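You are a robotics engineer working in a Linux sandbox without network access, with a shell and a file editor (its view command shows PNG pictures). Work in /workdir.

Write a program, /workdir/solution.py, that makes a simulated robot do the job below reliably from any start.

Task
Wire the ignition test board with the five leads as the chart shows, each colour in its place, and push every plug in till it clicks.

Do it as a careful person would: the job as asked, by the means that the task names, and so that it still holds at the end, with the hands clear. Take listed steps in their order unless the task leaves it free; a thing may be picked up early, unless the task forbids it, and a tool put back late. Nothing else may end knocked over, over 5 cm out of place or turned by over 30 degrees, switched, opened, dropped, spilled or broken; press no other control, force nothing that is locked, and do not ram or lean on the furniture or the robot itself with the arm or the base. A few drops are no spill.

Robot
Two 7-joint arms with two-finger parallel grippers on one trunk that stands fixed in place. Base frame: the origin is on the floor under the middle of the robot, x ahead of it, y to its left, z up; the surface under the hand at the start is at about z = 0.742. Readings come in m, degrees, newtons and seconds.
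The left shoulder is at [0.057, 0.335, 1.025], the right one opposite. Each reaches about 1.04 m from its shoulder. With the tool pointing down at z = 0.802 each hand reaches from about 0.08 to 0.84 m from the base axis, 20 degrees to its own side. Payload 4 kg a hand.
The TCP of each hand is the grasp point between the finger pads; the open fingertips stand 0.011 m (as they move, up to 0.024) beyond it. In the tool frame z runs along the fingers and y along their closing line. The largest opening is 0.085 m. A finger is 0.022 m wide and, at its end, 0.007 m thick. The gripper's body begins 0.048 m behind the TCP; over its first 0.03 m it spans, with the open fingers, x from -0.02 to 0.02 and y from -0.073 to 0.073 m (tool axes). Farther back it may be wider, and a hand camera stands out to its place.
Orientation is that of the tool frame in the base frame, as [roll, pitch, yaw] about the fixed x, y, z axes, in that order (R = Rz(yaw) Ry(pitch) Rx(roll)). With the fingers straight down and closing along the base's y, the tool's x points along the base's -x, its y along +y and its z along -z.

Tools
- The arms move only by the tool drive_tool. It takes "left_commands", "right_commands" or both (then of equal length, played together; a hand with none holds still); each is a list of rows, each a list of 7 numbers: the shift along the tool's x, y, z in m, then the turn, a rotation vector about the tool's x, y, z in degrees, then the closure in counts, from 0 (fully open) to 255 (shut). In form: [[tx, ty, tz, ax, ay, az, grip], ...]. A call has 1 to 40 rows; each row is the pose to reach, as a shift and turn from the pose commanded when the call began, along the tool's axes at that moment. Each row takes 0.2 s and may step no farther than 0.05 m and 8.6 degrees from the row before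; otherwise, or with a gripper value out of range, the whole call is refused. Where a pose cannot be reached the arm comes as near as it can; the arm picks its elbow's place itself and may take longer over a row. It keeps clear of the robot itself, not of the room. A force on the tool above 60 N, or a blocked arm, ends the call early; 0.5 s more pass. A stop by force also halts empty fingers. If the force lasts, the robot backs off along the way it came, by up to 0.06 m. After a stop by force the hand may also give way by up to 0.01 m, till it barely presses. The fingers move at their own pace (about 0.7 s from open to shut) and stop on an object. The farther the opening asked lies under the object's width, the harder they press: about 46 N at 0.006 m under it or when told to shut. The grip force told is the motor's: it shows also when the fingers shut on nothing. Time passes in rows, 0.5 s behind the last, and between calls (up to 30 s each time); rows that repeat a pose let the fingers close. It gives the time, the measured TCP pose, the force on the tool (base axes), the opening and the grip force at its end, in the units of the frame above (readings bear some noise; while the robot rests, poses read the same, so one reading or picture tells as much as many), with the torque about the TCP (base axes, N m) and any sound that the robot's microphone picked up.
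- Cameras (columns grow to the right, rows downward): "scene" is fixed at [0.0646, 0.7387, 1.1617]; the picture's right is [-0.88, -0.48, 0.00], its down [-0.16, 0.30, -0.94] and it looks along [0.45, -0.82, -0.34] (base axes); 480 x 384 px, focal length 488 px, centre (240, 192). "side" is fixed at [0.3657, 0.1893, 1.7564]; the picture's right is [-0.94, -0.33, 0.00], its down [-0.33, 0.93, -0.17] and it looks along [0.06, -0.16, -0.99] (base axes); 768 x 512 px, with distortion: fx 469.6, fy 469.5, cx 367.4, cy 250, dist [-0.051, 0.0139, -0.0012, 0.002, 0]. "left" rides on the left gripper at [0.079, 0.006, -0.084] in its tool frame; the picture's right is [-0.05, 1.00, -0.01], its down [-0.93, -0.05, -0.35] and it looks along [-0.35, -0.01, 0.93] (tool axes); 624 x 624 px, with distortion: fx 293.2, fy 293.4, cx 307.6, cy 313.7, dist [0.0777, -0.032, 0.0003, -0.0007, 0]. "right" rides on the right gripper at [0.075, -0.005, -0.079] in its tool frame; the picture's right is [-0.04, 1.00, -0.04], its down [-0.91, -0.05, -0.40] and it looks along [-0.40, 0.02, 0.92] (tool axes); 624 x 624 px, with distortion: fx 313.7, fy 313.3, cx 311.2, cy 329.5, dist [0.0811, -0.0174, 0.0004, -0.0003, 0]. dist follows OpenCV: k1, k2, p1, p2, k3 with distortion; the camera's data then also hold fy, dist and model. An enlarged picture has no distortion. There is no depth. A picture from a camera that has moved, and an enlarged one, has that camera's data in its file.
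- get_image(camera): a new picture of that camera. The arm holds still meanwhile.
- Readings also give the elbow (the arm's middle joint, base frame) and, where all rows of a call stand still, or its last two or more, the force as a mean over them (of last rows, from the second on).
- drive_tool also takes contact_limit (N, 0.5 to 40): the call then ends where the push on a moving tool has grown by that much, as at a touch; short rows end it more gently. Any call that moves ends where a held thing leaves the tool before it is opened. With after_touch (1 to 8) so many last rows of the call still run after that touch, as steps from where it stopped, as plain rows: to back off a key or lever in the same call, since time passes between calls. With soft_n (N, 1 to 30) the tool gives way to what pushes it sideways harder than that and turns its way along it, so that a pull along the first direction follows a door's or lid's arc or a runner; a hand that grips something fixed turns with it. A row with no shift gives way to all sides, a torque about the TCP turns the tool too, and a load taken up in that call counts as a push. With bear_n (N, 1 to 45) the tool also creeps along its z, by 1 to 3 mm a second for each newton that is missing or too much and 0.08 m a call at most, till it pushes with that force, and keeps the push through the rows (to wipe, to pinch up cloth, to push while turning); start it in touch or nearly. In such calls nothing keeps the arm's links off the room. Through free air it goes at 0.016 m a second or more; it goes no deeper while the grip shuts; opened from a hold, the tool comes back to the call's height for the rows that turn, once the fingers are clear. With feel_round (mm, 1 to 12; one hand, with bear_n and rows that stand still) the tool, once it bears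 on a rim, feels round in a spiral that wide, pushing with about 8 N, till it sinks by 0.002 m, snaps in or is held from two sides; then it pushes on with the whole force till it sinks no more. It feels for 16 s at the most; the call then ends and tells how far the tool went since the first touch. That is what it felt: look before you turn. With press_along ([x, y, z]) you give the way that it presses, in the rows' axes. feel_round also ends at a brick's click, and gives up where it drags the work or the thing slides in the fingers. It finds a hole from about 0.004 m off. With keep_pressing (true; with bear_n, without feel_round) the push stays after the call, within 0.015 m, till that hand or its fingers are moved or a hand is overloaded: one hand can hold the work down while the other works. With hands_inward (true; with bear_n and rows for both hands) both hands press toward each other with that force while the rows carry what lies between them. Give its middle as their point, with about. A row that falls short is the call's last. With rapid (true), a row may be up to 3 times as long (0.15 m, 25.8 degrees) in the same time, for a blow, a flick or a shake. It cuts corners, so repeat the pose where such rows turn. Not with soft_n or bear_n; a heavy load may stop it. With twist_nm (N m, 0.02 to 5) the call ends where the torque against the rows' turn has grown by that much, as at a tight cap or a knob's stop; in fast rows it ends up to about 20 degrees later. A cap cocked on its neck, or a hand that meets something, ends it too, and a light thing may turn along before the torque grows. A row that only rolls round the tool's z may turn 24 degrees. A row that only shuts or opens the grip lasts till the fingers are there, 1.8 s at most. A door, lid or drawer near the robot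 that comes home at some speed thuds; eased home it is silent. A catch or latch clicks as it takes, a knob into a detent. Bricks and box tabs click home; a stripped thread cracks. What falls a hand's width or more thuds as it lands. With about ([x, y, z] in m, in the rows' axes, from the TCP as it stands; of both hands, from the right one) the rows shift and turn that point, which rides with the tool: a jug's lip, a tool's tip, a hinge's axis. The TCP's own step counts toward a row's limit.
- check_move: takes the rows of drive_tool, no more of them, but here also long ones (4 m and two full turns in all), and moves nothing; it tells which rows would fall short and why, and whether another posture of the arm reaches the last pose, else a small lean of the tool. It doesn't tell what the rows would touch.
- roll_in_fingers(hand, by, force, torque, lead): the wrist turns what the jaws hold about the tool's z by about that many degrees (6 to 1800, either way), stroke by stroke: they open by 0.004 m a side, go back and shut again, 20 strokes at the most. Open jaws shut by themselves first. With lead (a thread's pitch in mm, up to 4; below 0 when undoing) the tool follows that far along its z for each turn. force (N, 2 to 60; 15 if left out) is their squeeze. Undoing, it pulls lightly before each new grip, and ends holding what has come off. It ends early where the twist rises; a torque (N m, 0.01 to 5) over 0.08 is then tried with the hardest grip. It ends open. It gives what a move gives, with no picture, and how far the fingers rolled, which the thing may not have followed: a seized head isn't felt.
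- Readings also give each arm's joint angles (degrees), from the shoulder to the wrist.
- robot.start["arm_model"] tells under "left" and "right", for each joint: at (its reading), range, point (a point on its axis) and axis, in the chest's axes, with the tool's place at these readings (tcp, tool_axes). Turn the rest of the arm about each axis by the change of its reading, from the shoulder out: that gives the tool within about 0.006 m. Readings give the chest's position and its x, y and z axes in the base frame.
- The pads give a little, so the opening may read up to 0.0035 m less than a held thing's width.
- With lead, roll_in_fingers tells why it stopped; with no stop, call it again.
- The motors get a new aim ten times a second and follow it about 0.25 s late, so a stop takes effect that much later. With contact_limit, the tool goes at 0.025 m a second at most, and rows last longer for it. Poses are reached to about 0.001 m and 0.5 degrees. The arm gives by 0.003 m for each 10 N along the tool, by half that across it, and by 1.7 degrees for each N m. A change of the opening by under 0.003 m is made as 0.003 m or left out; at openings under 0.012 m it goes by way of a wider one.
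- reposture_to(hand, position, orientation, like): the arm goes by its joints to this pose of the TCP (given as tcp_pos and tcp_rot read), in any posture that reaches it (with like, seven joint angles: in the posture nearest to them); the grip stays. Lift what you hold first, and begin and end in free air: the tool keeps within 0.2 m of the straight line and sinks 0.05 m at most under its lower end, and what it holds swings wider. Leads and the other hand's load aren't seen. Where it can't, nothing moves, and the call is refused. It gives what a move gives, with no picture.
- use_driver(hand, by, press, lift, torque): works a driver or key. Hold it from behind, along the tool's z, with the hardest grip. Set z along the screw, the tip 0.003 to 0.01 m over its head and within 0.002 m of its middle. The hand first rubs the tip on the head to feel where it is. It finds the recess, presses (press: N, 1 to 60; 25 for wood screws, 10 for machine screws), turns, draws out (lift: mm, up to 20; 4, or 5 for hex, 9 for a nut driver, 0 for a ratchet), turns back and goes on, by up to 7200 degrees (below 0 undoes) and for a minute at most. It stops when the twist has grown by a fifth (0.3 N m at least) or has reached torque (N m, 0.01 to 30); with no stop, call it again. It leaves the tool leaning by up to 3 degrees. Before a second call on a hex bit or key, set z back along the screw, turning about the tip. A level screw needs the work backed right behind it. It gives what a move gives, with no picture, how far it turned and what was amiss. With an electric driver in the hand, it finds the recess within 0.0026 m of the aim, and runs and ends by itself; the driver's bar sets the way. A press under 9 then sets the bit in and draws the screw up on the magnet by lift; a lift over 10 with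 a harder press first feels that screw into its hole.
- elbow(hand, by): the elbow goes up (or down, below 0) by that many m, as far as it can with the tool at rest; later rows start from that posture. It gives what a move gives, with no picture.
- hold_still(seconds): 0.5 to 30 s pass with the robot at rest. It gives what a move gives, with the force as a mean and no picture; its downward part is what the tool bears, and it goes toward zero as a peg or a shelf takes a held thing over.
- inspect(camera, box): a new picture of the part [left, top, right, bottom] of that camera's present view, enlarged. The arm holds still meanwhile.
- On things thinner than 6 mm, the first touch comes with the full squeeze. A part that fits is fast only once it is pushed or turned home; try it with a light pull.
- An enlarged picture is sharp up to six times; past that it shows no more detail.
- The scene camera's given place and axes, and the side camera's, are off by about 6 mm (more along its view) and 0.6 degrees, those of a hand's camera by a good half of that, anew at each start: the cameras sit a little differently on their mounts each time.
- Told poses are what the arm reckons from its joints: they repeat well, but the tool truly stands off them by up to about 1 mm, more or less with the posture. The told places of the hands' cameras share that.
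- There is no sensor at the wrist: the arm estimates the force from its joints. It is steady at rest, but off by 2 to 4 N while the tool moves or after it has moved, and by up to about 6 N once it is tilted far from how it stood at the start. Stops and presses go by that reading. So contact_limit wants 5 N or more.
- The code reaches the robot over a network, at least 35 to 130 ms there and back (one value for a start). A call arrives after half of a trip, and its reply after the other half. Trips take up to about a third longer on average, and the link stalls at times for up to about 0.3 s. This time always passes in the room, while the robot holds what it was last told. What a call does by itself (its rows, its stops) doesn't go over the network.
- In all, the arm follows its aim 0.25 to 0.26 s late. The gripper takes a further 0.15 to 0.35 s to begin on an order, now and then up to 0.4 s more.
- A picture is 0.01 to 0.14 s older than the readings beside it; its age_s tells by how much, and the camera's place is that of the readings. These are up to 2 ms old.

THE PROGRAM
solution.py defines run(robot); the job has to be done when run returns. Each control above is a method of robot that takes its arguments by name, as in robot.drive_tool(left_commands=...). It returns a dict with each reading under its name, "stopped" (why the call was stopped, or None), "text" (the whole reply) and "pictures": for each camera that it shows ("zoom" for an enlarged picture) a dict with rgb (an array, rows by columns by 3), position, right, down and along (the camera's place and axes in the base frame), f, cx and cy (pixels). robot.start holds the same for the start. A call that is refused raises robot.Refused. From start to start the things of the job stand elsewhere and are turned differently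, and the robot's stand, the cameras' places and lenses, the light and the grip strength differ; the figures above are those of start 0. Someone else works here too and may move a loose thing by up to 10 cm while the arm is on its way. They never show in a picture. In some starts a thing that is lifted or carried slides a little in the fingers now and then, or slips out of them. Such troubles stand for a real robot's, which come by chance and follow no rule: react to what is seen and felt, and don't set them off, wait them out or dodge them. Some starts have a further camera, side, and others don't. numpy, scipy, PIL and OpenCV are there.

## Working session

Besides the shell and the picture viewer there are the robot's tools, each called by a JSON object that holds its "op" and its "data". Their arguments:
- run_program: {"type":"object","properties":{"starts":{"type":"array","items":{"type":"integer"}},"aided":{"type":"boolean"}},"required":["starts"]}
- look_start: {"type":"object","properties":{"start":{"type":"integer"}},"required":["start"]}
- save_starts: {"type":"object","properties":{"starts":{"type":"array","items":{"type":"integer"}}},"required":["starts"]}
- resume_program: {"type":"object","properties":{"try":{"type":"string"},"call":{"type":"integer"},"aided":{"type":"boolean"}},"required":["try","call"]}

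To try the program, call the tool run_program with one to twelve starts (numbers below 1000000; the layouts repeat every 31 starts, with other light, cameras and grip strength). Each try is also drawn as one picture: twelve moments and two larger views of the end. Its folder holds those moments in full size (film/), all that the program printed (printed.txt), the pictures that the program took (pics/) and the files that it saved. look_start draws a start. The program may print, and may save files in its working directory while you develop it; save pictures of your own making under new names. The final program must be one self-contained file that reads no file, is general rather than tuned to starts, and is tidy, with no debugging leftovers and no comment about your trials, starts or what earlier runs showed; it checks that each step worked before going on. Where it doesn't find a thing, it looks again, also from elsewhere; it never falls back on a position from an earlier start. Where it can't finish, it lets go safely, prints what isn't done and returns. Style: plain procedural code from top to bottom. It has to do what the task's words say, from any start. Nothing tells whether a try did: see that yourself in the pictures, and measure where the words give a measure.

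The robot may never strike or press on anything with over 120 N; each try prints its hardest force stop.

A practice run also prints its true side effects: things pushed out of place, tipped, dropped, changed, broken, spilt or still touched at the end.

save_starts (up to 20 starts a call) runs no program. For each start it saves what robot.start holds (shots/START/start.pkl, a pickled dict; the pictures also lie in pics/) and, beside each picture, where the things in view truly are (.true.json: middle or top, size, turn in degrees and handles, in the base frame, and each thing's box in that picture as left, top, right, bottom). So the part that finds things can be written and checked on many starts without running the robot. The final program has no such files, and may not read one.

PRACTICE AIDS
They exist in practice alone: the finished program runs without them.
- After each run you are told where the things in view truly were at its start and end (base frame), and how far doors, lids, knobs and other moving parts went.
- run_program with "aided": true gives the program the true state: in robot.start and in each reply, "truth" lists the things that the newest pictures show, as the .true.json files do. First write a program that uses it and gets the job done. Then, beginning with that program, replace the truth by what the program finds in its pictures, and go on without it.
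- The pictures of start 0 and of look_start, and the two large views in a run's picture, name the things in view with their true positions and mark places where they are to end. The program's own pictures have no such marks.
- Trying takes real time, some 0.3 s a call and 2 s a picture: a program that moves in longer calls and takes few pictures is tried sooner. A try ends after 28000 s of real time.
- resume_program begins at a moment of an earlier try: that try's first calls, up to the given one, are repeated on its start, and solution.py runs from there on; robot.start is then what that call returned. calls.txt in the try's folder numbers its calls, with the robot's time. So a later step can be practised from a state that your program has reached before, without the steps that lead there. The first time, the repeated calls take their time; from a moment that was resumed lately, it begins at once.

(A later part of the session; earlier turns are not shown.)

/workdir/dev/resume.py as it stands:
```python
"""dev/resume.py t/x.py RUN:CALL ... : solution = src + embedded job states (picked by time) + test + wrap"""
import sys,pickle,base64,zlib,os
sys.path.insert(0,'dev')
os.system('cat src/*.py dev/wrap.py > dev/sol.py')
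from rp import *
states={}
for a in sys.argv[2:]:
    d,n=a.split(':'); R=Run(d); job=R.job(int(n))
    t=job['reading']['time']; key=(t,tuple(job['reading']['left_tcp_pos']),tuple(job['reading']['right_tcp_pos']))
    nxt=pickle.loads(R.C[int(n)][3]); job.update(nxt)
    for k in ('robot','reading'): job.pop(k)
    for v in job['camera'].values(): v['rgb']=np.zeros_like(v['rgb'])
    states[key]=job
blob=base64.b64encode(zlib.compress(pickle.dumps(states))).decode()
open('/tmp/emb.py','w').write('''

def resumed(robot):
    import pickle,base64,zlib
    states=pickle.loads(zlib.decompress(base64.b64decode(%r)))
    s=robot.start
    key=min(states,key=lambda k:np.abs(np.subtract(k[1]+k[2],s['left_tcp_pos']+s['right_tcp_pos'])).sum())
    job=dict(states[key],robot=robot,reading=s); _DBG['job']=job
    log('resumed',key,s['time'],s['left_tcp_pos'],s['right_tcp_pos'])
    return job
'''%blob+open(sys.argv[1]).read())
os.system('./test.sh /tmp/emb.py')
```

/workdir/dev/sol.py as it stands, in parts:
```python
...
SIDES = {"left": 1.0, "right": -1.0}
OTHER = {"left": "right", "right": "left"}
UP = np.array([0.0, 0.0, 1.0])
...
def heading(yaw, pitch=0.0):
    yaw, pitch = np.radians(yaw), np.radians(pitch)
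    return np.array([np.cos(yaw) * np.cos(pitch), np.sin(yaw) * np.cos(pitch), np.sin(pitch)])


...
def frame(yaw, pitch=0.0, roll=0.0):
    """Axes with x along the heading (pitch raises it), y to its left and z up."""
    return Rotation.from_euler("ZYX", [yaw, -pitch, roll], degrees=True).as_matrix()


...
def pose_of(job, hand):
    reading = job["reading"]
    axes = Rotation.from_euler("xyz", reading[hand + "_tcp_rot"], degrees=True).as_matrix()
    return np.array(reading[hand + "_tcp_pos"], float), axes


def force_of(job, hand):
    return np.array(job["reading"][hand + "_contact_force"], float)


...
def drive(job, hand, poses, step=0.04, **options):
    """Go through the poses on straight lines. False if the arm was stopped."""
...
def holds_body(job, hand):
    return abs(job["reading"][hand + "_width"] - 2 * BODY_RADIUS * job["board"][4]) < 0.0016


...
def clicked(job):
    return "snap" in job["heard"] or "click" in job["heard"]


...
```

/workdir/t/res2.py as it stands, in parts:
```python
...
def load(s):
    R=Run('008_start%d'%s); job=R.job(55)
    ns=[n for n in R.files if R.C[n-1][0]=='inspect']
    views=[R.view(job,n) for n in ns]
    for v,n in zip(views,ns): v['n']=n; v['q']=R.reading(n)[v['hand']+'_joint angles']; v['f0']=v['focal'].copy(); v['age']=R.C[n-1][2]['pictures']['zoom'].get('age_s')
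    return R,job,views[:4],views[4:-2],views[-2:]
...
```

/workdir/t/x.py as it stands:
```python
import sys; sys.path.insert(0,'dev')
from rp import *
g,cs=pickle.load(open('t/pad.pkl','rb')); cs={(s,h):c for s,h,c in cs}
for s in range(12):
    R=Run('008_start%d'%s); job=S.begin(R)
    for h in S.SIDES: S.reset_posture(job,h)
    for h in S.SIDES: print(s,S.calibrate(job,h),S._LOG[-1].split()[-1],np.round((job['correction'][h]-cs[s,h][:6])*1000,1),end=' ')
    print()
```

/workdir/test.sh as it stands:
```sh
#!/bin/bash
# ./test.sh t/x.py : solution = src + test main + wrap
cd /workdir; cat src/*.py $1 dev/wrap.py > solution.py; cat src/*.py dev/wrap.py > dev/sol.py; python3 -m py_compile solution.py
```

View /workdir/v/a.png

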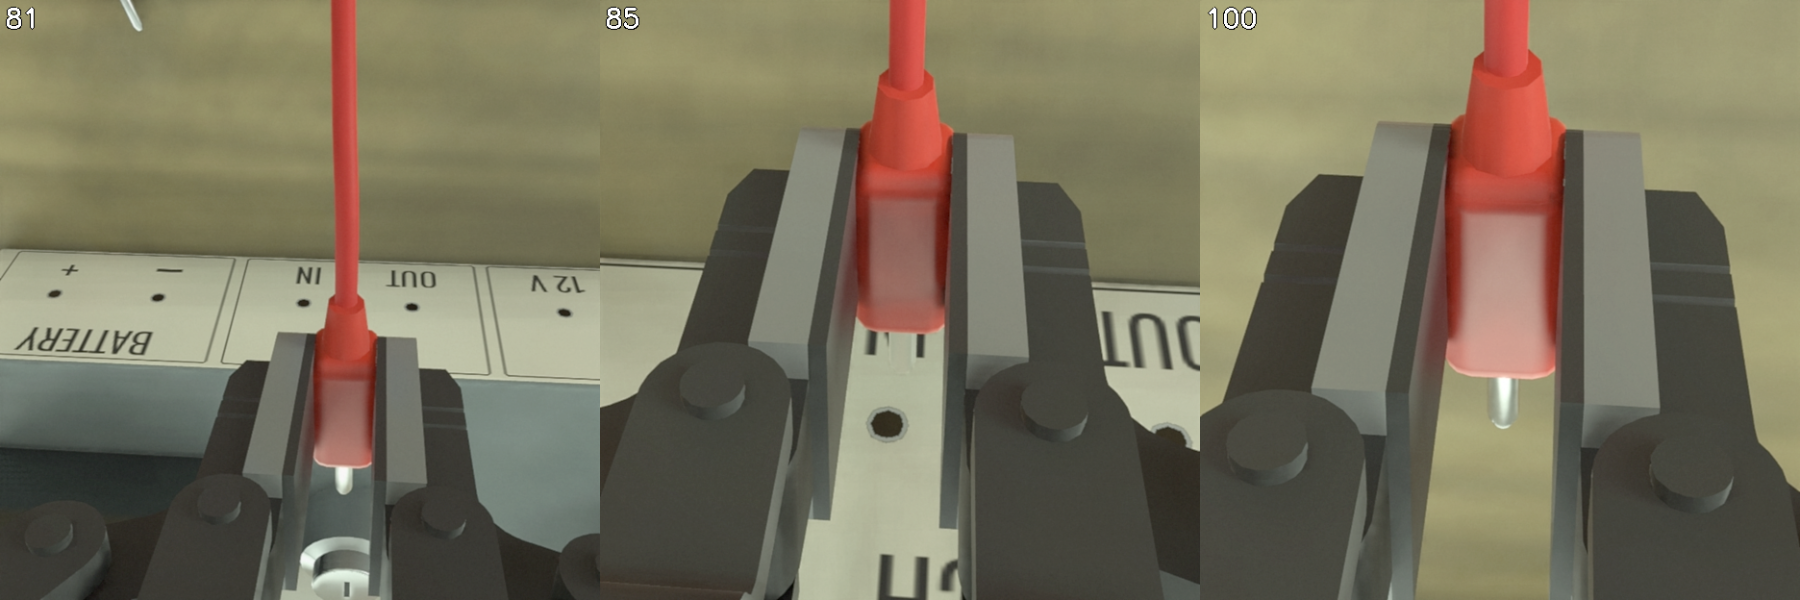

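```bash
cd /workdir && cat > dev/both.py <<'E'
import sys,pickle,numpy as np
d=sys.argv[1]; a,b=int(sys.argv[2]),int(sys.argv[3])
st,C=pickle.load(open(d+'/calls.pkl','rb'))
for i,(n,kw,r,*_) in enumerate(C,1):
    if not a<=i<=b or n!='drive_tool' or not isinstance(r,dict): continue
    who=''.join(k[0] for k in kw if k.endswith('commands'))
    rows=[v for k,v in kw.items() if k.endswith('commands')][0]
    print(i,who,len(rows),np.round(np.array(rows[-1][:3])*1000,1),{k:v for k,v in kw.items() if not k.endswith('commands') and k!='press_along'} or '','L',r['left_contact_force'],'R',r['right_contact_force'],(r['stopped'] or '')[:60],r.get('heard',''))
E
python3 dev/both.py runs/021_start8 89 100; echo; python3 dev/both.py runs/021_start7 185 196; echo; python3 dev/both.py runs/021_start8 540 552; grep -h "blocked (" runs/021_start*/log.txt | cut -c1-50 | tr '\n' ';'
```

```text
89 l 11 [ 4.8 -0.  19.4] {'contact_limit': 6} L [0.1, 0.8, 2.3] R [0.9, 1.4, -0.8] stopped in row 11 (left hand): the force on the tool changed 
90 l 6 [10.4 -3.2 17.2]  L [3.9, 3.1, 26.0] R [0.9, 1.3, -0.7]  
91 l 2 [ 6.4 -0.8  4.7]  L [9.1, -1.2, 32.5] R [0.9, 1.3, -0.8]  
92 l 1 [ 1.9 -0.8  2.1]  L [9.6, -0.5, 35.0] R [0.8, 1.3, -0.8]  
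93 r 1 [0.1 0.7 0.1]  L [9.5, -0.4, 34.9] R [0.9, 1.3, -0.7]  
94 r 1 [0.1 0.7 0.1]  L [9.5, -0.4, 34.7] R [1.0, 1.4, -0.9]  
95 r 1 [ 0.  -0.6  0.3]  L [9.5, -0.4, 35.1] R [0.9, 1.7, -1.0]  
96 r 8 [-10.8   0.    1.9] {'contact_limit': 10} L [-0.8, 0.7, 4.5] R [0.4, 0.4, 1.7] stopped in row 8 (right hand): the force on the tool changed 
97 l 3 [ 6.2 -3.8  3.3]  L [4.8, 1.0, 7.3] R [1.3, 0.2, 2.1]  
98 l 1 [ 0.4 -0.5 -0.6]  L [4.6, 0.8, 6.8] R [1.4, 0.1, 2.3]  
99 l 1 [ 0.2 -0.4 -0.3]  L [4.8, 1.3, 7.1] R [1.5, 0.2, 2.1]  
100 l 1 [ 0.2 -0.1 -0.3]  L [4.8, 1.3, 7.2] R [1.5, 0.2, 2.2]  

185 l 11 [ 4.8  0.  19.4] {'contact_limit': 6} L [-0.2, 0.7, 0.6] R [-0.1, 2.1, -1.9] stopped in row 11 (left hand): the force on the tool changed 
186 l 6 [ 9.4 -4.6 18.5]  L [-0.3, 4.8, 20.4] R [-0.2, 2.1, -1.9]  
187 l 3 [ 7.9 -2.7  7.5]  L [6.4, 2.3, 29.4] R [-0.1, 2.1, -1.9]  
188 l 2 [ 2.8 -2.2  3.6]  L [8.7, 4.3, 33.1] R [-0.2, 2.1, -1.9]  
189 l 1 [ 0.8 -0.2  0.5]  L [1.1, 0.0, -1.3] R [0.2, 2.9, -2.1] stopped in row 1 (left hand): the arm was blocked (hand on s 
190 r 1 [-0.9 -0.3 -0.3]  L [1.4, -0.4, -0.9] R [1.1, 2.6, -1.7]  
191 r 1 [-0.6 -0.  -0.4]  L [1.2, -0.4, -1.0] R [0.9, 2.1, -1.6]  
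192 r 1 [1.  0.1 0.7]  L [1.2, -0.2, -1.1] R [-0.7, 2.9, -0.8]  
193 r 8 [-10.9  -0.    1.7] {'contact_limit': 10} L [1.3, -0.4, -1.1] R [-6.5, 0.7, 1.4]  
194 l 7 [ 14.2 -10.4  17.7]  L [10.4, 3.7, 19.6] R [-5.7, 0.9, 0.6]  
195 l 4 [ 7.  -5.7  7.9]  L [-0.3, -1.1, -0.3] R [-1.7, 2.8, -0.2] stopped in row 4 (left hand): the arm was blocked (hand on s 
196 r 2 [-2.6  0.   0.2]  L [-0.2, -1.0, -0.2] R [-7.3, 0.9, 1.2]  

541 r 14 [-168.6  345.6  170.7]  L [-2.0, 0.1, 1.3] R [0.5, -0.3, 0.7]  
542 r 11 [ 4.8  0.  19.4] {'contact_limit': 6} L [-2.2, -0.1, 1.2] R [-0.4, 0.3, 0.3] stopped in row 11 (right hand): the force on the tool change 
543 r 6 [10.6  3.5 18.4]  L [-2.1, 0.1, 1.4] R [3.1, -3.0, 28.9]  
544 r 2 [6.2 1.  3.1]  L [-1.9, 0.1, 1.4] R [10.4, 0.1, 32.5]  
545 r 1 [1.5 0.2 2.2]  L [-2.1, 0.0, 1.3] R [11.3, 0.2, 36.4]  
546 l 1 [-0.4 -0.2  0.6]  L [-2.1, 0.0, 1.4] R [11.3, 0.2, 36.4]  
547 l 1 [-0.4 -0.2  0.6]  L [-1.9, -0.1, 1.5] R [11.2, 0.3, 36.5]  
548 l 1 [ 0.3  0.2 -0.4]  L [-1.8, -0.1, 1.7] R [11.3, 0.2, 36.5]  
549 l 8 [-10.9  -0.    1.7] {'contact_limit': 10} L [-7.8, 1.8, 4.7] R [11.6, 0.4, 36.3]  
550 r 2 [ 6.4  3.6 -1.2]  L [-8.0, 2.1, 5.6] R [23.7, 3.7, 33.3]  
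551 r 1 [0.4 1.5 2. ]  L [-7.5, 1.9, 5.2] R [23.8, 2.2, 36.2]  
552 l 2 [-2.6  0.   0.3]  L [-10.3, 3.1, 5.8] R [23.8, 2.2, 35.8]  
[189] stop stopped in row 1 (left hand): the arm w;[195] stop stopped in row 4 (left hand): the arm w;[248] stop stopped in row 1 (left hand): the arm w;[251] stop stopped in row 4 (left hand): the arm w;[300] stop stopped in row 2 (left hand): the arm w;[304] stop stopped in row 4 (left hand): the arm w;[536] stop stopped in row 1 (right hand): the arm ;[664] stop stopped in row 2 (left hand): the arm w;[670] stop stopped in row 4 (left hand): the arm w;[730] stop stopped in row 2 (right hand): the arm ;[735] stop stopped in row 4 (right hand): the arm ;[800] stop stopped in row 2 (right hand): the arm ;[803] stop stopped in row 4 (right hand): the arm ;[861] stop stopped in row 2 (right hand): the arm ;[864] stop stopped in row 4 (right hand): the arm ;[924] stop stopped in row 2 (right hand): the arm ;[927] stop stopped in row 4 (right hand): the arm ;[988] stop stopped in row 2 (right hand): the arm ;[991] stop stopped in row 3 (right hand): the arm ;[1054] stop stopped in row 1 (right hand): the arm;[1057] stop stopped in row 3 (right hand): the arm;[1115] stop stopped in row 2 (right hand): the arm;[1121] stop stopped in row 3 (right hand): the arm;[1179] stop stopped in row 2 (right hand): the arm;[435] stop stopped in row 2 (left hand): the arm w;[488] stop stopped in row 1 (left hand): the arm w;[936] stop stopped in row 1 (left hand): the arm w;[943] stop stopped in row 1 (left hand): the arm w;[990] stop stopped in row 1 (left hand): the arm w;[995] stop stopped in row 1 (left hand): the arm w;[1047] stop stopped in row 1 (left hand): the arm ;[1111] stop stopped in row 1 (left hand): the arm ;[1114] stop stopped in row 4 (left hand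): the arm ;[1169] stop stopped in row 2 (left hand): the arm ;[1172] stop stopped in row 4 (left hand): the arm ;
```

```bash
cd /workdir && grep -n "keep_pressing" -r dev/src_old dev/src_v2 t | cut -c1-220; ls t
```

```text
dev/src_v2/60_insert.py:105:            bear(job, hand, bear_n=30, keep_pressing=True, press_along=(-UP @ axes).tolist())
lim.py
pad.pkl
padfit.py
padfit2.py
pads.py
res.py
res2.py
wig.py
wig2.py
wig3.py
wig4.py
wig5.py
wig6.py
wig7.py
wig8.py
wig_head.py
x.py
```

```bash
cd /workdir && cat t/wig_head.py; echo ------; cat t/wig8.py | tail -60; sed -n 75,112p dev/src_v2/60_insert.py; python3 - <<'E'
import pickle,glob
for d in sorted(glob.glob('runs/0*')):
    try: st,C=pickle.load(open(d+'/calls.pkl','rb'))
    except Exception: continue
    for i,(n,kw,r,*_) in enumerate(C,1):
        if kw.get('keep_pressing') and isinstance(r,dict):
            h='left' if 'left_commands' in kw else 'right'
            nxt=[c[2][h+'_contact_force'] for c in C[i:i+4] if isinstance(c[2],dict) and h+'_contact_force' in c[2]]
            print(d[5:],i,kw.get('bear_n'),[round(x,2) for x in kw.get('press_along',[])],r[h+'_contact_force'],nxt,(r['stopped'] or '')[:50], r['text'].split('chest axes')[1][55:300])
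E
```

```text
def run(robot):
    job = resumed(robot)
    hand = [h for h in SIDES if holds_body(job, h)][0]
    board = job["board"]; inward = heading(board[3]); F = frame(board[3])
    tcp, axes0 = pose_of(job, hand)
    socket = np.linalg.norm(socket_points(board) - tcp, axis=1).argmin()
    held = {"pin": (socket_points(board)[socket] - 0.003 * inward - tcp) @ axes0}
    idle = force_of(job, hand)
    def say(what):
        tcp, axes = pose_of(job, hand)
        print(what, np.round((tcp + axes @ held['pin'] - socket_points(board)[socket]) @ F * 1000, 1), np.round(Rotation.from_matrix(axes @ axes0.T).as_rotvec(degrees=True) @ F, 1), np.round((force_of(job, hand) - idle) @ F, 1), job['reading'].get('heard', ''))
    job['heard'] = ''
    point, axes = job["aim"][hand]
    drive(job, hand, [(point + 0.011 * inward, axes)], 0.0015, contact_limit=10)
    say('entered')
    if pin_depth(job, hand, held, socket) < 0.003:
        bear(job, hand, bear_n=9, feel_round=4, press_along=(inward @ axes).tolist())
        say('felt')
------

def run(robot):
    job = resumed(robot)
    hand = [h for h in SIDES if holds_body(job, h)][0]
    board = job["board"]; inward = heading(board[3]); F = frame(board[3])
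    tcp, axes0 = pose_of(job, hand)
    socket = np.linalg.norm(socket_points(board) - tcp, axis=1).argmin()
    held = {"pin": (socket_points(board)[socket] - 0.003 * inward - tcp) @ axes0}
    idle = force_of(job, hand)
    def say(what):
        tcp, axes = pose_of(job, hand)
        print(what, np.round((tcp + axes @ held['pin'] - socket_points(board)[socket]) @ F * 1000, 1), np.round(Rotation.from_matrix(axes @ axes0.T).as_rotvec(degrees=True) @ F, 1), np.round((force_of(job, hand) - idle) @ F, 1), job['reading'].get('heard', ''))
    job['heard'] = ''
    point, axes = job["aim"][hand]
    drive(job, hand, [(point + 0.011 * inward, axes)], 0.0015, contact_limit=10)
    say('entered')
    if pin_depth(job, hand, held, socket) < 0.003:
        bear(job, hand, bear_n=9, feel_round=4, press_along=(inward @ axes).tolist())
        say('felt')
    point, axes = job["aim"][hand]
    drive(job, hand, [(point + 0.008 * inward, axes)], 0.0015); say('in')
    point = job["aim"][hand][0] - ((job["aim"][hand][0] - pose_of(job, hand)[0]) @ inward) * inward
    drive(job, hand, [(point, axes)], 0.004)
    let_go(job, hand)
    look_at(job, hand, socket_points(board)[socket] - 0.02 * inward, 0.04)
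    axes = tool_axes(board[3], 2)
    tip = socket_points(board)[socket] - (0.008 + 2 * BODY_HALF * board[4] + PAD_HALF + 0.002) * inward - 0.007 * UP
    grip = {"tip": tip, "axes": axes, "opening": 0.022}
    move(job, hand, [(tip - 0.07 * axes[:, 2], axes)])
    print('width', close_on(job, hand, grip))
    look_at(job, hand, socket_points(board)[socket] - 0.02 * inward, 0.03)
    point, axes = job["aim"][hand]; idle = force_of(job, hand)
    for x in range(3, 40, 3):
        drive(job, hand, [(point + x * inward / 1000, axes)], 0.0015); say('%d %.4f' % (x, job['reading'][hand + '_width']))
        if clicked(job) or (force_of(job, hand) - idle) @ inward < -45: break
    look_at(job, hand, socket_points(board)[socket] - 0.02 * inward, 0.03)
    point = job["aim"][hand][0] - ((job["aim"][hand][0] - pose_of(job, hand)[0]) @ inward) * inward
    drive(job, hand, [(point, axes)], 0.004)
    let_go(job, hand)
        along, home = force @ inward, clicked(job)
        log('push %.1f' % (pin_depth(job, hand, held, socket) * 1000), np.round(force @ frame(job['board'][3]), 1))  #DEV
        if along < -45 or pin_depth(job, hand, held, socket) > deepest:
            break
        sideways = force - along * inward
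        give = 0.00008 * np.sign(sideways) * np.maximum(np.abs(sideways) - 3, 0)
        point, axes = job["aim"][hand]
        if not drive(job, hand, [(point + 0.0012 * inward + give, axes)]) or home:
            break
    point, axes = job["aim"][hand]
    ahead = (point - pose_of(job, hand)[0]) @ inward
    drive(job, hand, [(point - max(ahead - 0.001, 0) * inward, axes)])
    return clicked(job)


def hold_board(job, hand, socket):
    """Press the board down with this hand, on the bare front of its top, well beside a socket."""
    board = job["board"]
    left = SOCKETS[socket] * board[4] + 0.21 * SIDES[hand]
    if not SOCKETS[-1] - 0.01 < left / board[4] < SOCKETS[0] + 0.04:
        return False
    spot = from_board(board, [0.022, left, BOARD_BOXES[0, 1, 2] * board[4]])
    job["grip"][hand] = 255
    for tilt in (12, 22, 32, 42):
        axes = tool_axes(board[3] - 30 * SIDES[hand], tilt)
        point = spot - FINGERTIP * axes[:, 2]
        if stretch(job, hand, (point + 0.04 * UP, axes)) < WRIST_REACH - 0.01:
            if not travel(job, hand, (point + 0.03 * UP, axes)):
                return False
            drive(job, hand, [(point - 0.005 * UP, axes)], 0.002, contact_limit=6)
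            bear(job, hand, bear_n=30, keep_pressing=True, press_along=(-UP @ axes).tolist())
            log('holding', force_of(job, hand), job['reading']['text'][:200])  #DEV
            return True
    return False


def push_home(job, hand, held, socket, idle):
    """Push till the plug clicks; where the board slides away instead, the other hand holds it."""
009_start7 168 30 [0.21, 0.0, 0.98] [-9.2, 7.4, 30.6] [[-9.2, 7.3, 30.7], [-9.0, 7.2, 30.4], [-9.0, 7.3, 30.5], [-9.0, 7.2, 30.5]]  .0001, 1.0]]
009_start7 444 30 [0.21, 0.0, 0.98] [-8.7, -4.6, 31.1] [[-8.6, -4.7, 31.1], [-8.5, -4.6, 31.0], [-8.4, -4.6, 30.9], [-8.2, -4.6, 30.8]]  1.0]]
stops so far: 1, the hardest at 70 N
009_start7 502 30 [0.21, 0.0, 0.98] [-8.6, -3.9, 30.4] [[-8.5, -3.9, 30.4], [-8.4, -3.8, 30.2], [-8.4, -3.8, 30.2], [-8.0, -3.7, 30.1]]  1.0]]
stops so far: 1, the hardest at 70 N
009_start8 230 30 [0.21, 0.0, 0.98] [-7.1, -3.5, 30.1] [[-6.9, -3.7, 30.1], [-7.1, -3.5, 30.0], [-6.6, -3.6, 29.7], [-6.5, -3.5, 29.2]]  .0001, 1.0]]
```

```bash
cd /workdir && python3 dev/both.py runs/021_start7 724 731 | cut -c1-130; cat > t/keep.py <<'E'

def run(robot):
    job = resumed(robot)
    hand = [h for h in SIDES if holds_body(job, h)][0]; helper = OTHER[hand]
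    board = job["board"]; inward = heading(board[3]); F = frame(board[3])
    touch = pose_of(job, helper)
    job['aim'][helper] = touch
    def say(what):
        print(what, 'H', np.round((pose_of(job, helper)[0] - touch[0]) @ F * 1000, 1), np.round(force_of(job, helper) @ F, 1), 'P', np.round((pose_of(job, hand)[0] - p0) @ F * 1000, 1), np.round(force_of(job, hand) @ F, 1), job['reading'].get('heard', ''), (job['reading']['stopped'] or '')[:70], job['reading']['time'], job['reading']['text'].split('chest axes')[1].partition('\n')[2][:150])
    p0 = pose_of(job, hand)[0]
    say('begin')
    way = -heading(board[3], 50)
    for n in (8, 4):
        drive(job, helper, [job['aim'][helper]] * n, bear_n=44, keep_pressing=True, press_along=(way @ touch[1]).tolist()); say('bear')
    point, axes = job["aim"][hand]
    drive(job, hand, [(point + 0.016 * inward + 0.003 * UP, axes)], 0.0015, contact_limit=5); say('stop')
    drive(job, hand, [job["aim"][hand]] * 6, bear_n=9, feel_round=4, press_along=(inward @ axes).tolist()); say('felt')
    job['aim'][hand] = point, axes = pose_of(job, hand)
    for x in range(5, 41, 5):
        drive(job, hand, [(point + x * inward / 1000, axes)], 0.0015); say(x)
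        if clicked(job) and job['reading'].get('heard') or job['reading']['stopped']: break
    drive(job, hand, [(pose_of(job, hand)[0], axes)], 0.004); say('eased')
    job['aim'][helper] = pose_of(job, helper)
    drive(job, helper, [(job['aim'][helper][0] + 0.005 * UP, job['aim'][helper][1])], 0.005); say('up5')
    drive(job, helper, [(job['aim'][helper][0] + 0.03 * UP, job['aim'][helper][1])], 0.005); say('up35')
E
python3 dev/resume.py t/keep.py 021_start7:185 021_start8:89 021_start7:727
```

```text
724 l 1 [-8.8  0.8  1.4]  L [-0.5, -1.9, -0.5] R [0.4, 1.6, -0.6]  
726 r 21 [-248.8  551.3  187.1]  L [0.2, -1.6, -1.1] R [-0.4, 0.8, -0.7]  
727 r 11 [ 7.5 -0.  18.5] {'contact_limit': 6} L [0.4, -1.5, -0.9] R [-0.3, -0.4, -0.8] stopped in row 10 (right hand): the force 
728 r 6 [13.5  3.4 17.2]  L [0.5, -1.4, -1.0] R [4.5, 1.4, 18.7]  
729 r 3 [7.2 1.8 8.1]  L [0.5, -1.6, -0.9] R [4.7, 2.2, 28.0]  
730 r 2 [4.2 1.8 2.7]  L [0.2, -1.7, -0.9] R [0.3, 2.7, -0.8] stopped in row 2 (right hand): the arm was blocked (hand on  
731 l 1 [ 0.4  0.4 -0.2]  L [0.2, -1.7, -0.9] R [0.4, 3.0, -0.6]  
```

{"op": "resume_program", "data": {"try": "021_start7", "call": 185, "aided": true}}

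```text
start 7: the program ran to its end; ended at 292 s after 15 calls; force stops 0; side effects: ig red lead b is still touched; picture: runs/022_start7/film.png
truly, at the start (base frame, m): red lead middle [0.402, 0.039, 0.734]; red plug middle [0.512, 0.069, 0.737], turned -109.0 degrees; red plug middle [0.503, -0.037, 0.737], turned -133.0 degrees; orange lead middle [0.427, -0.271, 0.734]; orange plug middle [0.506, -0.182, 0.737], turned -66.0 degrees; orange plug middle [0.553, -0.265, 0.737], turned -71.0 degrees; green lead middle [0.384, 0.237, 0.734]; green plug middle [0.496, 0.208, 0.737], turned -127.0 degrees; green plug middle [0.456, 0.138, 0.737], turned -147.0 degrees; blue lead middle [0.373, -0.152, 0.734]; blue plug middle [0.458, -0.088, 0.737], turned -87.0 degrees; blue plug middle [0.487, -0.119, 0.737], turned -79.0 degrees; yellow lead middle [0.319, 0.078, 0.734]; yellow plug middle [0.438, 0.117, 0.737], turned -114.0 degrees; yellow plug middle [0.408, -0.027, 0.737], turned -119.0 degrees; dowel sleeve middle [0.418, 0.423, 0.749], turned -48.0 degrees
truly, at the end (base frame, m): red lead middle [0.581, -0.113, 0.739]; red plug middle [0.521, 0.046, 0.737], turned -2.0 degrees; red plug middle [0.738, -0.134, 0.76], turned -69.0 degrees; orange lead middle [0.427, -0.271, 0.734]; orange plug middle [0.506, -0.182, 0.737], turned -66.0 degrees; orange plug middle [0.553, -0.265, 0.737], turned -71.0 degrees; green lead middle [0.384, 0.237, 0.734]; green plug middle [0.496, 0.208, 0.737], turned -127.0 degrees; green plug middle [0.456, 0.138, 0.737], turned -147.0 degrees; blue lead middle [0.374, -0.152, 0.734]; blue plug middle [0.459, -0.087, 0.737], turned -84.0 degrees; blue plug middle [0.487, -0.119, 0.737],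 turned -79.0 degrees; yellow lead middle [0.319, 0.078, 0.734]; yellow plug middle [0.438, 0.117, 0.737], turned -114.0 degrees; yellow plug middle [0.408, -0.027, 0.737], turned -119.0 degrees; ignition test board middle [0.748, 0.038, 0.809], turned -69.0 degrees
begin H [0. 0. 0.] [0.1 0.7 0.6] P [0. 0. 0.] [ 0.7  2.  -1.9]  stopped in row 11 (left hand): the force on the tool changed by as muc 252.6 stopped in row 11 (left hand): the force on the tool changed by as much as was asked; the commanded pose now lies on the row's line, as far along as t
bear H [-3.8  0.8  0.5] [-0.3 -0.5 -0.7] P [-0.1 -0.2  0. ] [ 0.2  1.9 -1.3]  stopped in row 8 (left hand): the arm was blocked (hand on something o 255.2 stops so far: 1
stopped in row 8 (left hand): the arm was blocked (hand on something outside); the commanded pose is now the measured one
bear H [-4.1  1.3  0.6] [11.7  0.8 18.9] P [-0.3 -0.1  0. ] [ 0.2  2.  -1.4]   256.6 stops so far: 1
stop H [-4.6  1.4  0.8] [18.7  2.  30.3] P [ 6.2 -0.1  0.9] [ 0.3  3.1 -2.6]  stopped in row 7 (right hand): the force on the tool changed by as muc 258.6 stops so far: 1
stopped in row 7 (right hand): the force on the tool changed by as much as was asked; the commanded pose now lies on the row's line, a
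felt H [-4.7  1.5  0.8] [19.   1.2 29.6] P [13.9 -1.7  0.3] [-9.   9.5  9.9]   276.1 stops so far: 1
5 H [-4.7  1.5  0.8] [19.4  0.9 29.3] P [15.1 -1.7  0.3] [-18.2   9.8  12.5]   277.5 stops so far: 1
10 H [-4.7  1.5  0.8] [19.5  1.  29.2] P [17.4 -1.6  0.2] [-25.9   9.8  13.7]   278.9 stops so far: 1
15 H [-4.8  1.5  0.8] [20.   0.4 28.6] P [17.8 -1.6  0.2] [-34.9  10.7  16. ]   280.3 stops so far: 1
20 H [-4.8  1.5  0.8] [20.1  0.2 28.5] P [17.9 -1.6  0.2] [-36.8  12.7  16.6]   281.7 stops so far: 1
25 H [-4.8  1.5  0.8] [20.1  0.2 28.5] P [18.2 -1.7  0.3] [-37.2  13.9  16.3]   283.0 stops so far: 1
30 H [-4.8  1.5  0.8] [20.2  0.2 28.5] P [18.6 -1.7  0.2] [-37.7  15.7  18.3]   284.4 stops so far: 1
35 H [-4.8  1.5  0.8] [20.2  0.1 28.4] P [19.  -1.7 -0.1] [-36.8  16.2  18.4]   285.8 stops so far: 1
40 H [-4.8  1.5  0.8] [20.   0.1 28.5] P [19.4 -1.7 -0.2] [-36.8  17.2  17.6]   287.1 stops so far: 1
eased H [-4.7  1.5  0.8] [18.8  1.4 29.8] P [19.9 -1.5 -1.5] [-6.9 11.5  7.5] snap  289.5 heard: snap
stops so far: 1
up5 H [-4.7  1.4  0.8] [19.6  0.2 24.3] P [19.9 -1.5 -1.5] [-7.6 11.5  7.8]   290.5 stops so far: 1
up35 H [-25.4  -1.8   4.7] [-0.2 -1.5 -1.1] P [19.8 -1.6 -1.6] [-8.1 11.5  8. ]   292.4 stops so far: 1
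```

```bash
cd /workdir && cat > t/keep.py <<'E'

def run(robot):
    job = resumed(robot)
    hand = [h for h in SIDES if holds_body(job, h)][0]; helper = OTHER[hand]
    board = job["board"]; inward = heading(board[3]); F = frame(board[3])
    touch = pose_of(job, helper)
    job['aim'][helper] = touch
    def say(what):
        print(what, 'H', np.round((pose_of(job, helper)[0] - touch[0]) @ F * 1000, 1), np.round(force_of(job, helper) @ F), 'P', np.round((pose_of(job, hand)[0] - p0) @ F * 1000, 1), np.round(force_of(job, hand) @ F), job['reading'].get('heard', ''), (job['reading']['stopped'] or '')[15:50])
    p0 = pose_of(job, hand)[0]
    point, axes = job["aim"][hand]
    drive(job, hand, [(point + 0.011 * inward, axes)], 0.0015, contact_limit=10); say('in')
    way = -heading(board[3], 50)
    for n in (6, 4):
        ok = drive(job, helper, [job['aim'][helper]] * n, bear_n=45, keep_pressing=True, press_along=(way @ touch[1]).tolist()); say('bear')
        if ok: break
    drive(job, hand, [job['aim'][hand]] * 4); say('wait')
    point, axes = job['aim'][hand]
    for x in range(4, 41, 4):
        drive(job, hand, [(point + x * inward / 1000, axes)], 0.0015); say(x)
        if clicked(job) and job['reading'].get('heard') or job['reading']['stopped']: break
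    drive(job, hand, [(pose_of(job, hand)[0] + 0.004 * inward, axes)], 0.004); say('eased')
    drive(job, helper, [(touch[0] - 0.033 * way, touch[1])], 0.008); say('back')
    drive(job, helper, [(job['aim'][helper][0] + 0.025 * UP, touch[1])], 0.008); say('up')
E
python3 dev/resume.py t/keep.py 021_start7:185 021_start8:89 021_start7:727; grep -c felt runs/021*/log.txt
```

```text
runs/021_start7/log.txt:0
runs/021_start8/log.txt:0
```

{"op": "resume_program", "data": {"try": "021_start7", "call": 185, "aided": true}}

```text
start 7: the program ran to its end; ended at 266 s after 10 calls; force stops 0; side effects: ig red lead b is still touched; picture: runs/023_start7/film.png
truly, at the start (base frame, m): red lead middle [0.402, 0.039, 0.734]; red plug middle [0.512, 0.069, 0.737], turned -109.0 degrees; red plug middle [0.503, -0.037, 0.737], turned -133.0 degrees; orange lead middle [0.427, -0.271, 0.734]; orange plug middle [0.506, -0.182, 0.737], turned -66.0 degrees; orange plug middle [0.553, -0.265, 0.737], turned -71.0 degrees; green lead middle [0.384, 0.237, 0.734]; green plug middle [0.496, 0.208, 0.737], turned -127.0 degrees; green plug middle [0.456, 0.138, 0.737], turned -147.0 degrees; blue lead middle [0.373, -0.152, 0.734]; blue plug middle [0.458, -0.088, 0.737], turned -87.0 degrees; blue plug middle [0.487, -0.119, 0.737], turned -79.0 degrees; yellow lead middle [0.319, 0.078, 0.734]; yellow plug middle [0.438, 0.117, 0.737], turned -114.0 degrees; yellow plug middle [0.408, -0.027, 0.737], turned -119.0 degrees; dowel sleeve middle [0.418, 0.423, 0.749], turned -48.0 degrees
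truly, at the end (base frame, m): red lead middle [0.581, -0.113, 0.74]; red plug middle [0.521, 0.046, 0.737], turned -2.0 degrees; red plug middle [0.738, -0.133, 0.761], turned -69.0 degrees; orange lead middle [0.427, -0.271, 0.734]; orange plug middle [0.506, -0.182, 0.737], turned -66.0 degrees; orange plug middle [0.553, -0.265, 0.737], turned -71.0 degrees; green lead middle [0.384, 0.237, 0.734]; green plug middle [0.496, 0.208, 0.737], turned -127.0 degrees; green plug middle [0.456, 0.138, 0.737], turned -147.0 degrees; blue lead middle [0.374, -0.152, 0.734]; blue plug middle [0.459, -0.087, 0.737], turned -84.0 degrees; blue plug middle [0.487, -0.119, 0.737], turned -79.0 degrees; yellow lead middle [0.319, 0.078, 0.734]; yellow plug middle [0.438, 0.117, 0.737], turned -114.0 degrees; yellow plug middle [0.408, -0.027, 0.737], turned -119.0 degrees; ignition test board middle [0.748, 0.038, 0.809], turned -69.0 degrees
in H [-0.1 -0.3  0.1] [ 0.  0. -0.] P [ 9.  -0.8 -0.2] [-4.  0.  1.]  
bear H [-2.6  0.5  0.4] [20. -2. 25.] P [ 9.1 -0.7 -0.2] [-4.  0.  1.]  
wait H [-3.2  0.9  0.5] [25. -2. 32.] P [ 9.1 -0.7 -0.2] [-3.  0.  0.]  
4 H [-3.9  0.8  0.4] [25. -2. 35.] P [12.1 -0.6 -0.2] [-6.  1. -0.]  
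8 H [-4.4  0.9  0.4] [25. -1. 35.] P [13.2 -0.8 -0.1] [-11.   2.   1.]  
12 H [-4.6  1.1  0.6] [24. -0. 36.] P [15.3 -0.5  0.1] [-17.   1.   3.]  
16 H [-4.6  1.   0.6] [24. -0. 36.] P [18.6 -0.8  0.1] [-20.   1.   4.] snap 
eased H [-4.6  1.   0.6] [24.  0. 36.] P [19.1 -0.8 -0.3] [-6.  0. -0.]  
back H [-3.8  0.5  0.2] [ 7.  1. 12.] P [19.1 -0.8 -0.3] [-7.  0.  0.]  
up H [-11.6  -0.4  12.3] [-0. -0. -2.] P [19.2 -0.8 -0.3] [-7.  0.  0.]
```

{"op": "resume_program", "data": {"try": "021_start8", "call": 89, "aided": true}}

```text
start 8: the program ran to its end; ended at 155 s after 10 calls; force stops 0; side effects: ig red lead a is still touched; picture: runs/024_start8/film.png
truly, at the start (base frame, m): red lead middle [0.337, -0.037, 0.752]; red plug middle [0.456, -0.072, 0.755], turned -131.0 degrees; red plug middle [0.405, -0.066, 0.755], turned -47.0 degrees; orange lead middle [0.353, -0.276, 0.752]; orange plug middle [0.456, -0.319, 0.755], turned -126.0 degrees; orange plug middle [0.452, -0.336, 0.755], turned -110.0 degrees; green lead middle [0.422, 0.215, 0.752]; green plug middle [0.528, 0.215, 0.755], turned -135.0 degrees; green plug middle [0.519, 0.13, 0.755], turned -125.0 degrees; blue lead middle [0.338, -0.139, 0.752]; blue plug middle [0.428, -0.118, 0.755], turned -98.0 degrees; blue plug middle [0.467, -0.153, 0.755], turned -101.0 degrees; yellow lead middle [0.385, 0.102, 0.752]; yellow plug middle [0.475, 0.061, 0.755], turned -154.0 degrees; yellow plug middle [0.465, 0.001, 0.755], turned -127.0 degrees; ignition test board middle [0.617, -0.048, 0.826], turned -97.0 degrees
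truly, at the end (base frame, m): red lead middle [0.406, -0.195, 0.758]; red plug middle [0.529, -0.193, 0.778], turned -97.0 degrees; red plug middle [0.409, -0.079, 0.756], turned 6.0 degrees; orange lead middle [0.353, -0.276, 0.752]; orange plug middle [0.456, -0.319, 0.755], turned -126.0 degrees; orange plug middle [0.452, -0.336, 0.755], turned -110.0 degrees; green lead middle [0.422, 0.215, 0.752]; green plug middle [0.528, 0.215, 0.755], turned -135.0 degrees; green plug middle [0.519, 0.13, 0.755], turned -125.0 degrees; blue lead middle [0.342, -0.141, 0.752]; blue plug middle [0.44, -0.119, 0.755], turned -95.0 degrees; blue plug middle [0.467, -0.153, 0.755], turned -101.0 degrees; yellow lead middle [0.385, 0.102, 0.752]; yellow plug middle [0.475, 0.061, 0.755], turned -154.0 degrees; yellow plug middle [0.465, 0.001, 0.755], turned -127.0 degrees; ignition test board middle [0.617, -0.048, 0.826], turned -97.0 degrees
in H [-0.2 -0.   0.2] [-0.  1.  2.] P [6.9 0.5 0.2] [-8.  0.  4.]  
bear H [-2.4  0.3  0.2] [23. -0. 30.] P [7.  0.5 0.2] [-8.  1.  3.]  
wait H [-2.6  0.4  0.3] [27. -1. 34.] P [7.  0.4 0.2] [-8.  1.  3.]  
4 H [-2.6  0.4  0.3] [27. -1. 34.] P [9.8 0.2 0.3] [-9.  0.  4.]  
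8 H [-2.6  0.4  0.3] [27. -1. 34.] P [10.7  0.1  0.4] [-13.   1.   6.]  
12 H [-2.6  0.4  0.3] [27. -1. 34.] P [12.6  0.3  0.4] [-18.  -1.   8.]  
16 H [-2.6  0.4  0.3] [27. -1. 34.] P [15.6  0.3  0.7] [-20.  -1.   9.] snap 
eased H [-2.6  0.4  0.3] [27. -1. 34.] P [16.2  0.2  0.4] [-6.  2.  3.]  
back H [-2.2  0.   0. ] [2. 2. 8.] P [16.2  0.2  0.4] [-5.  2.  2.]  
up H [-4.3 -0.  20.1] [0. 1. 2.] P [16.2  0.2  0.4] [-6.  2.  3.]
```

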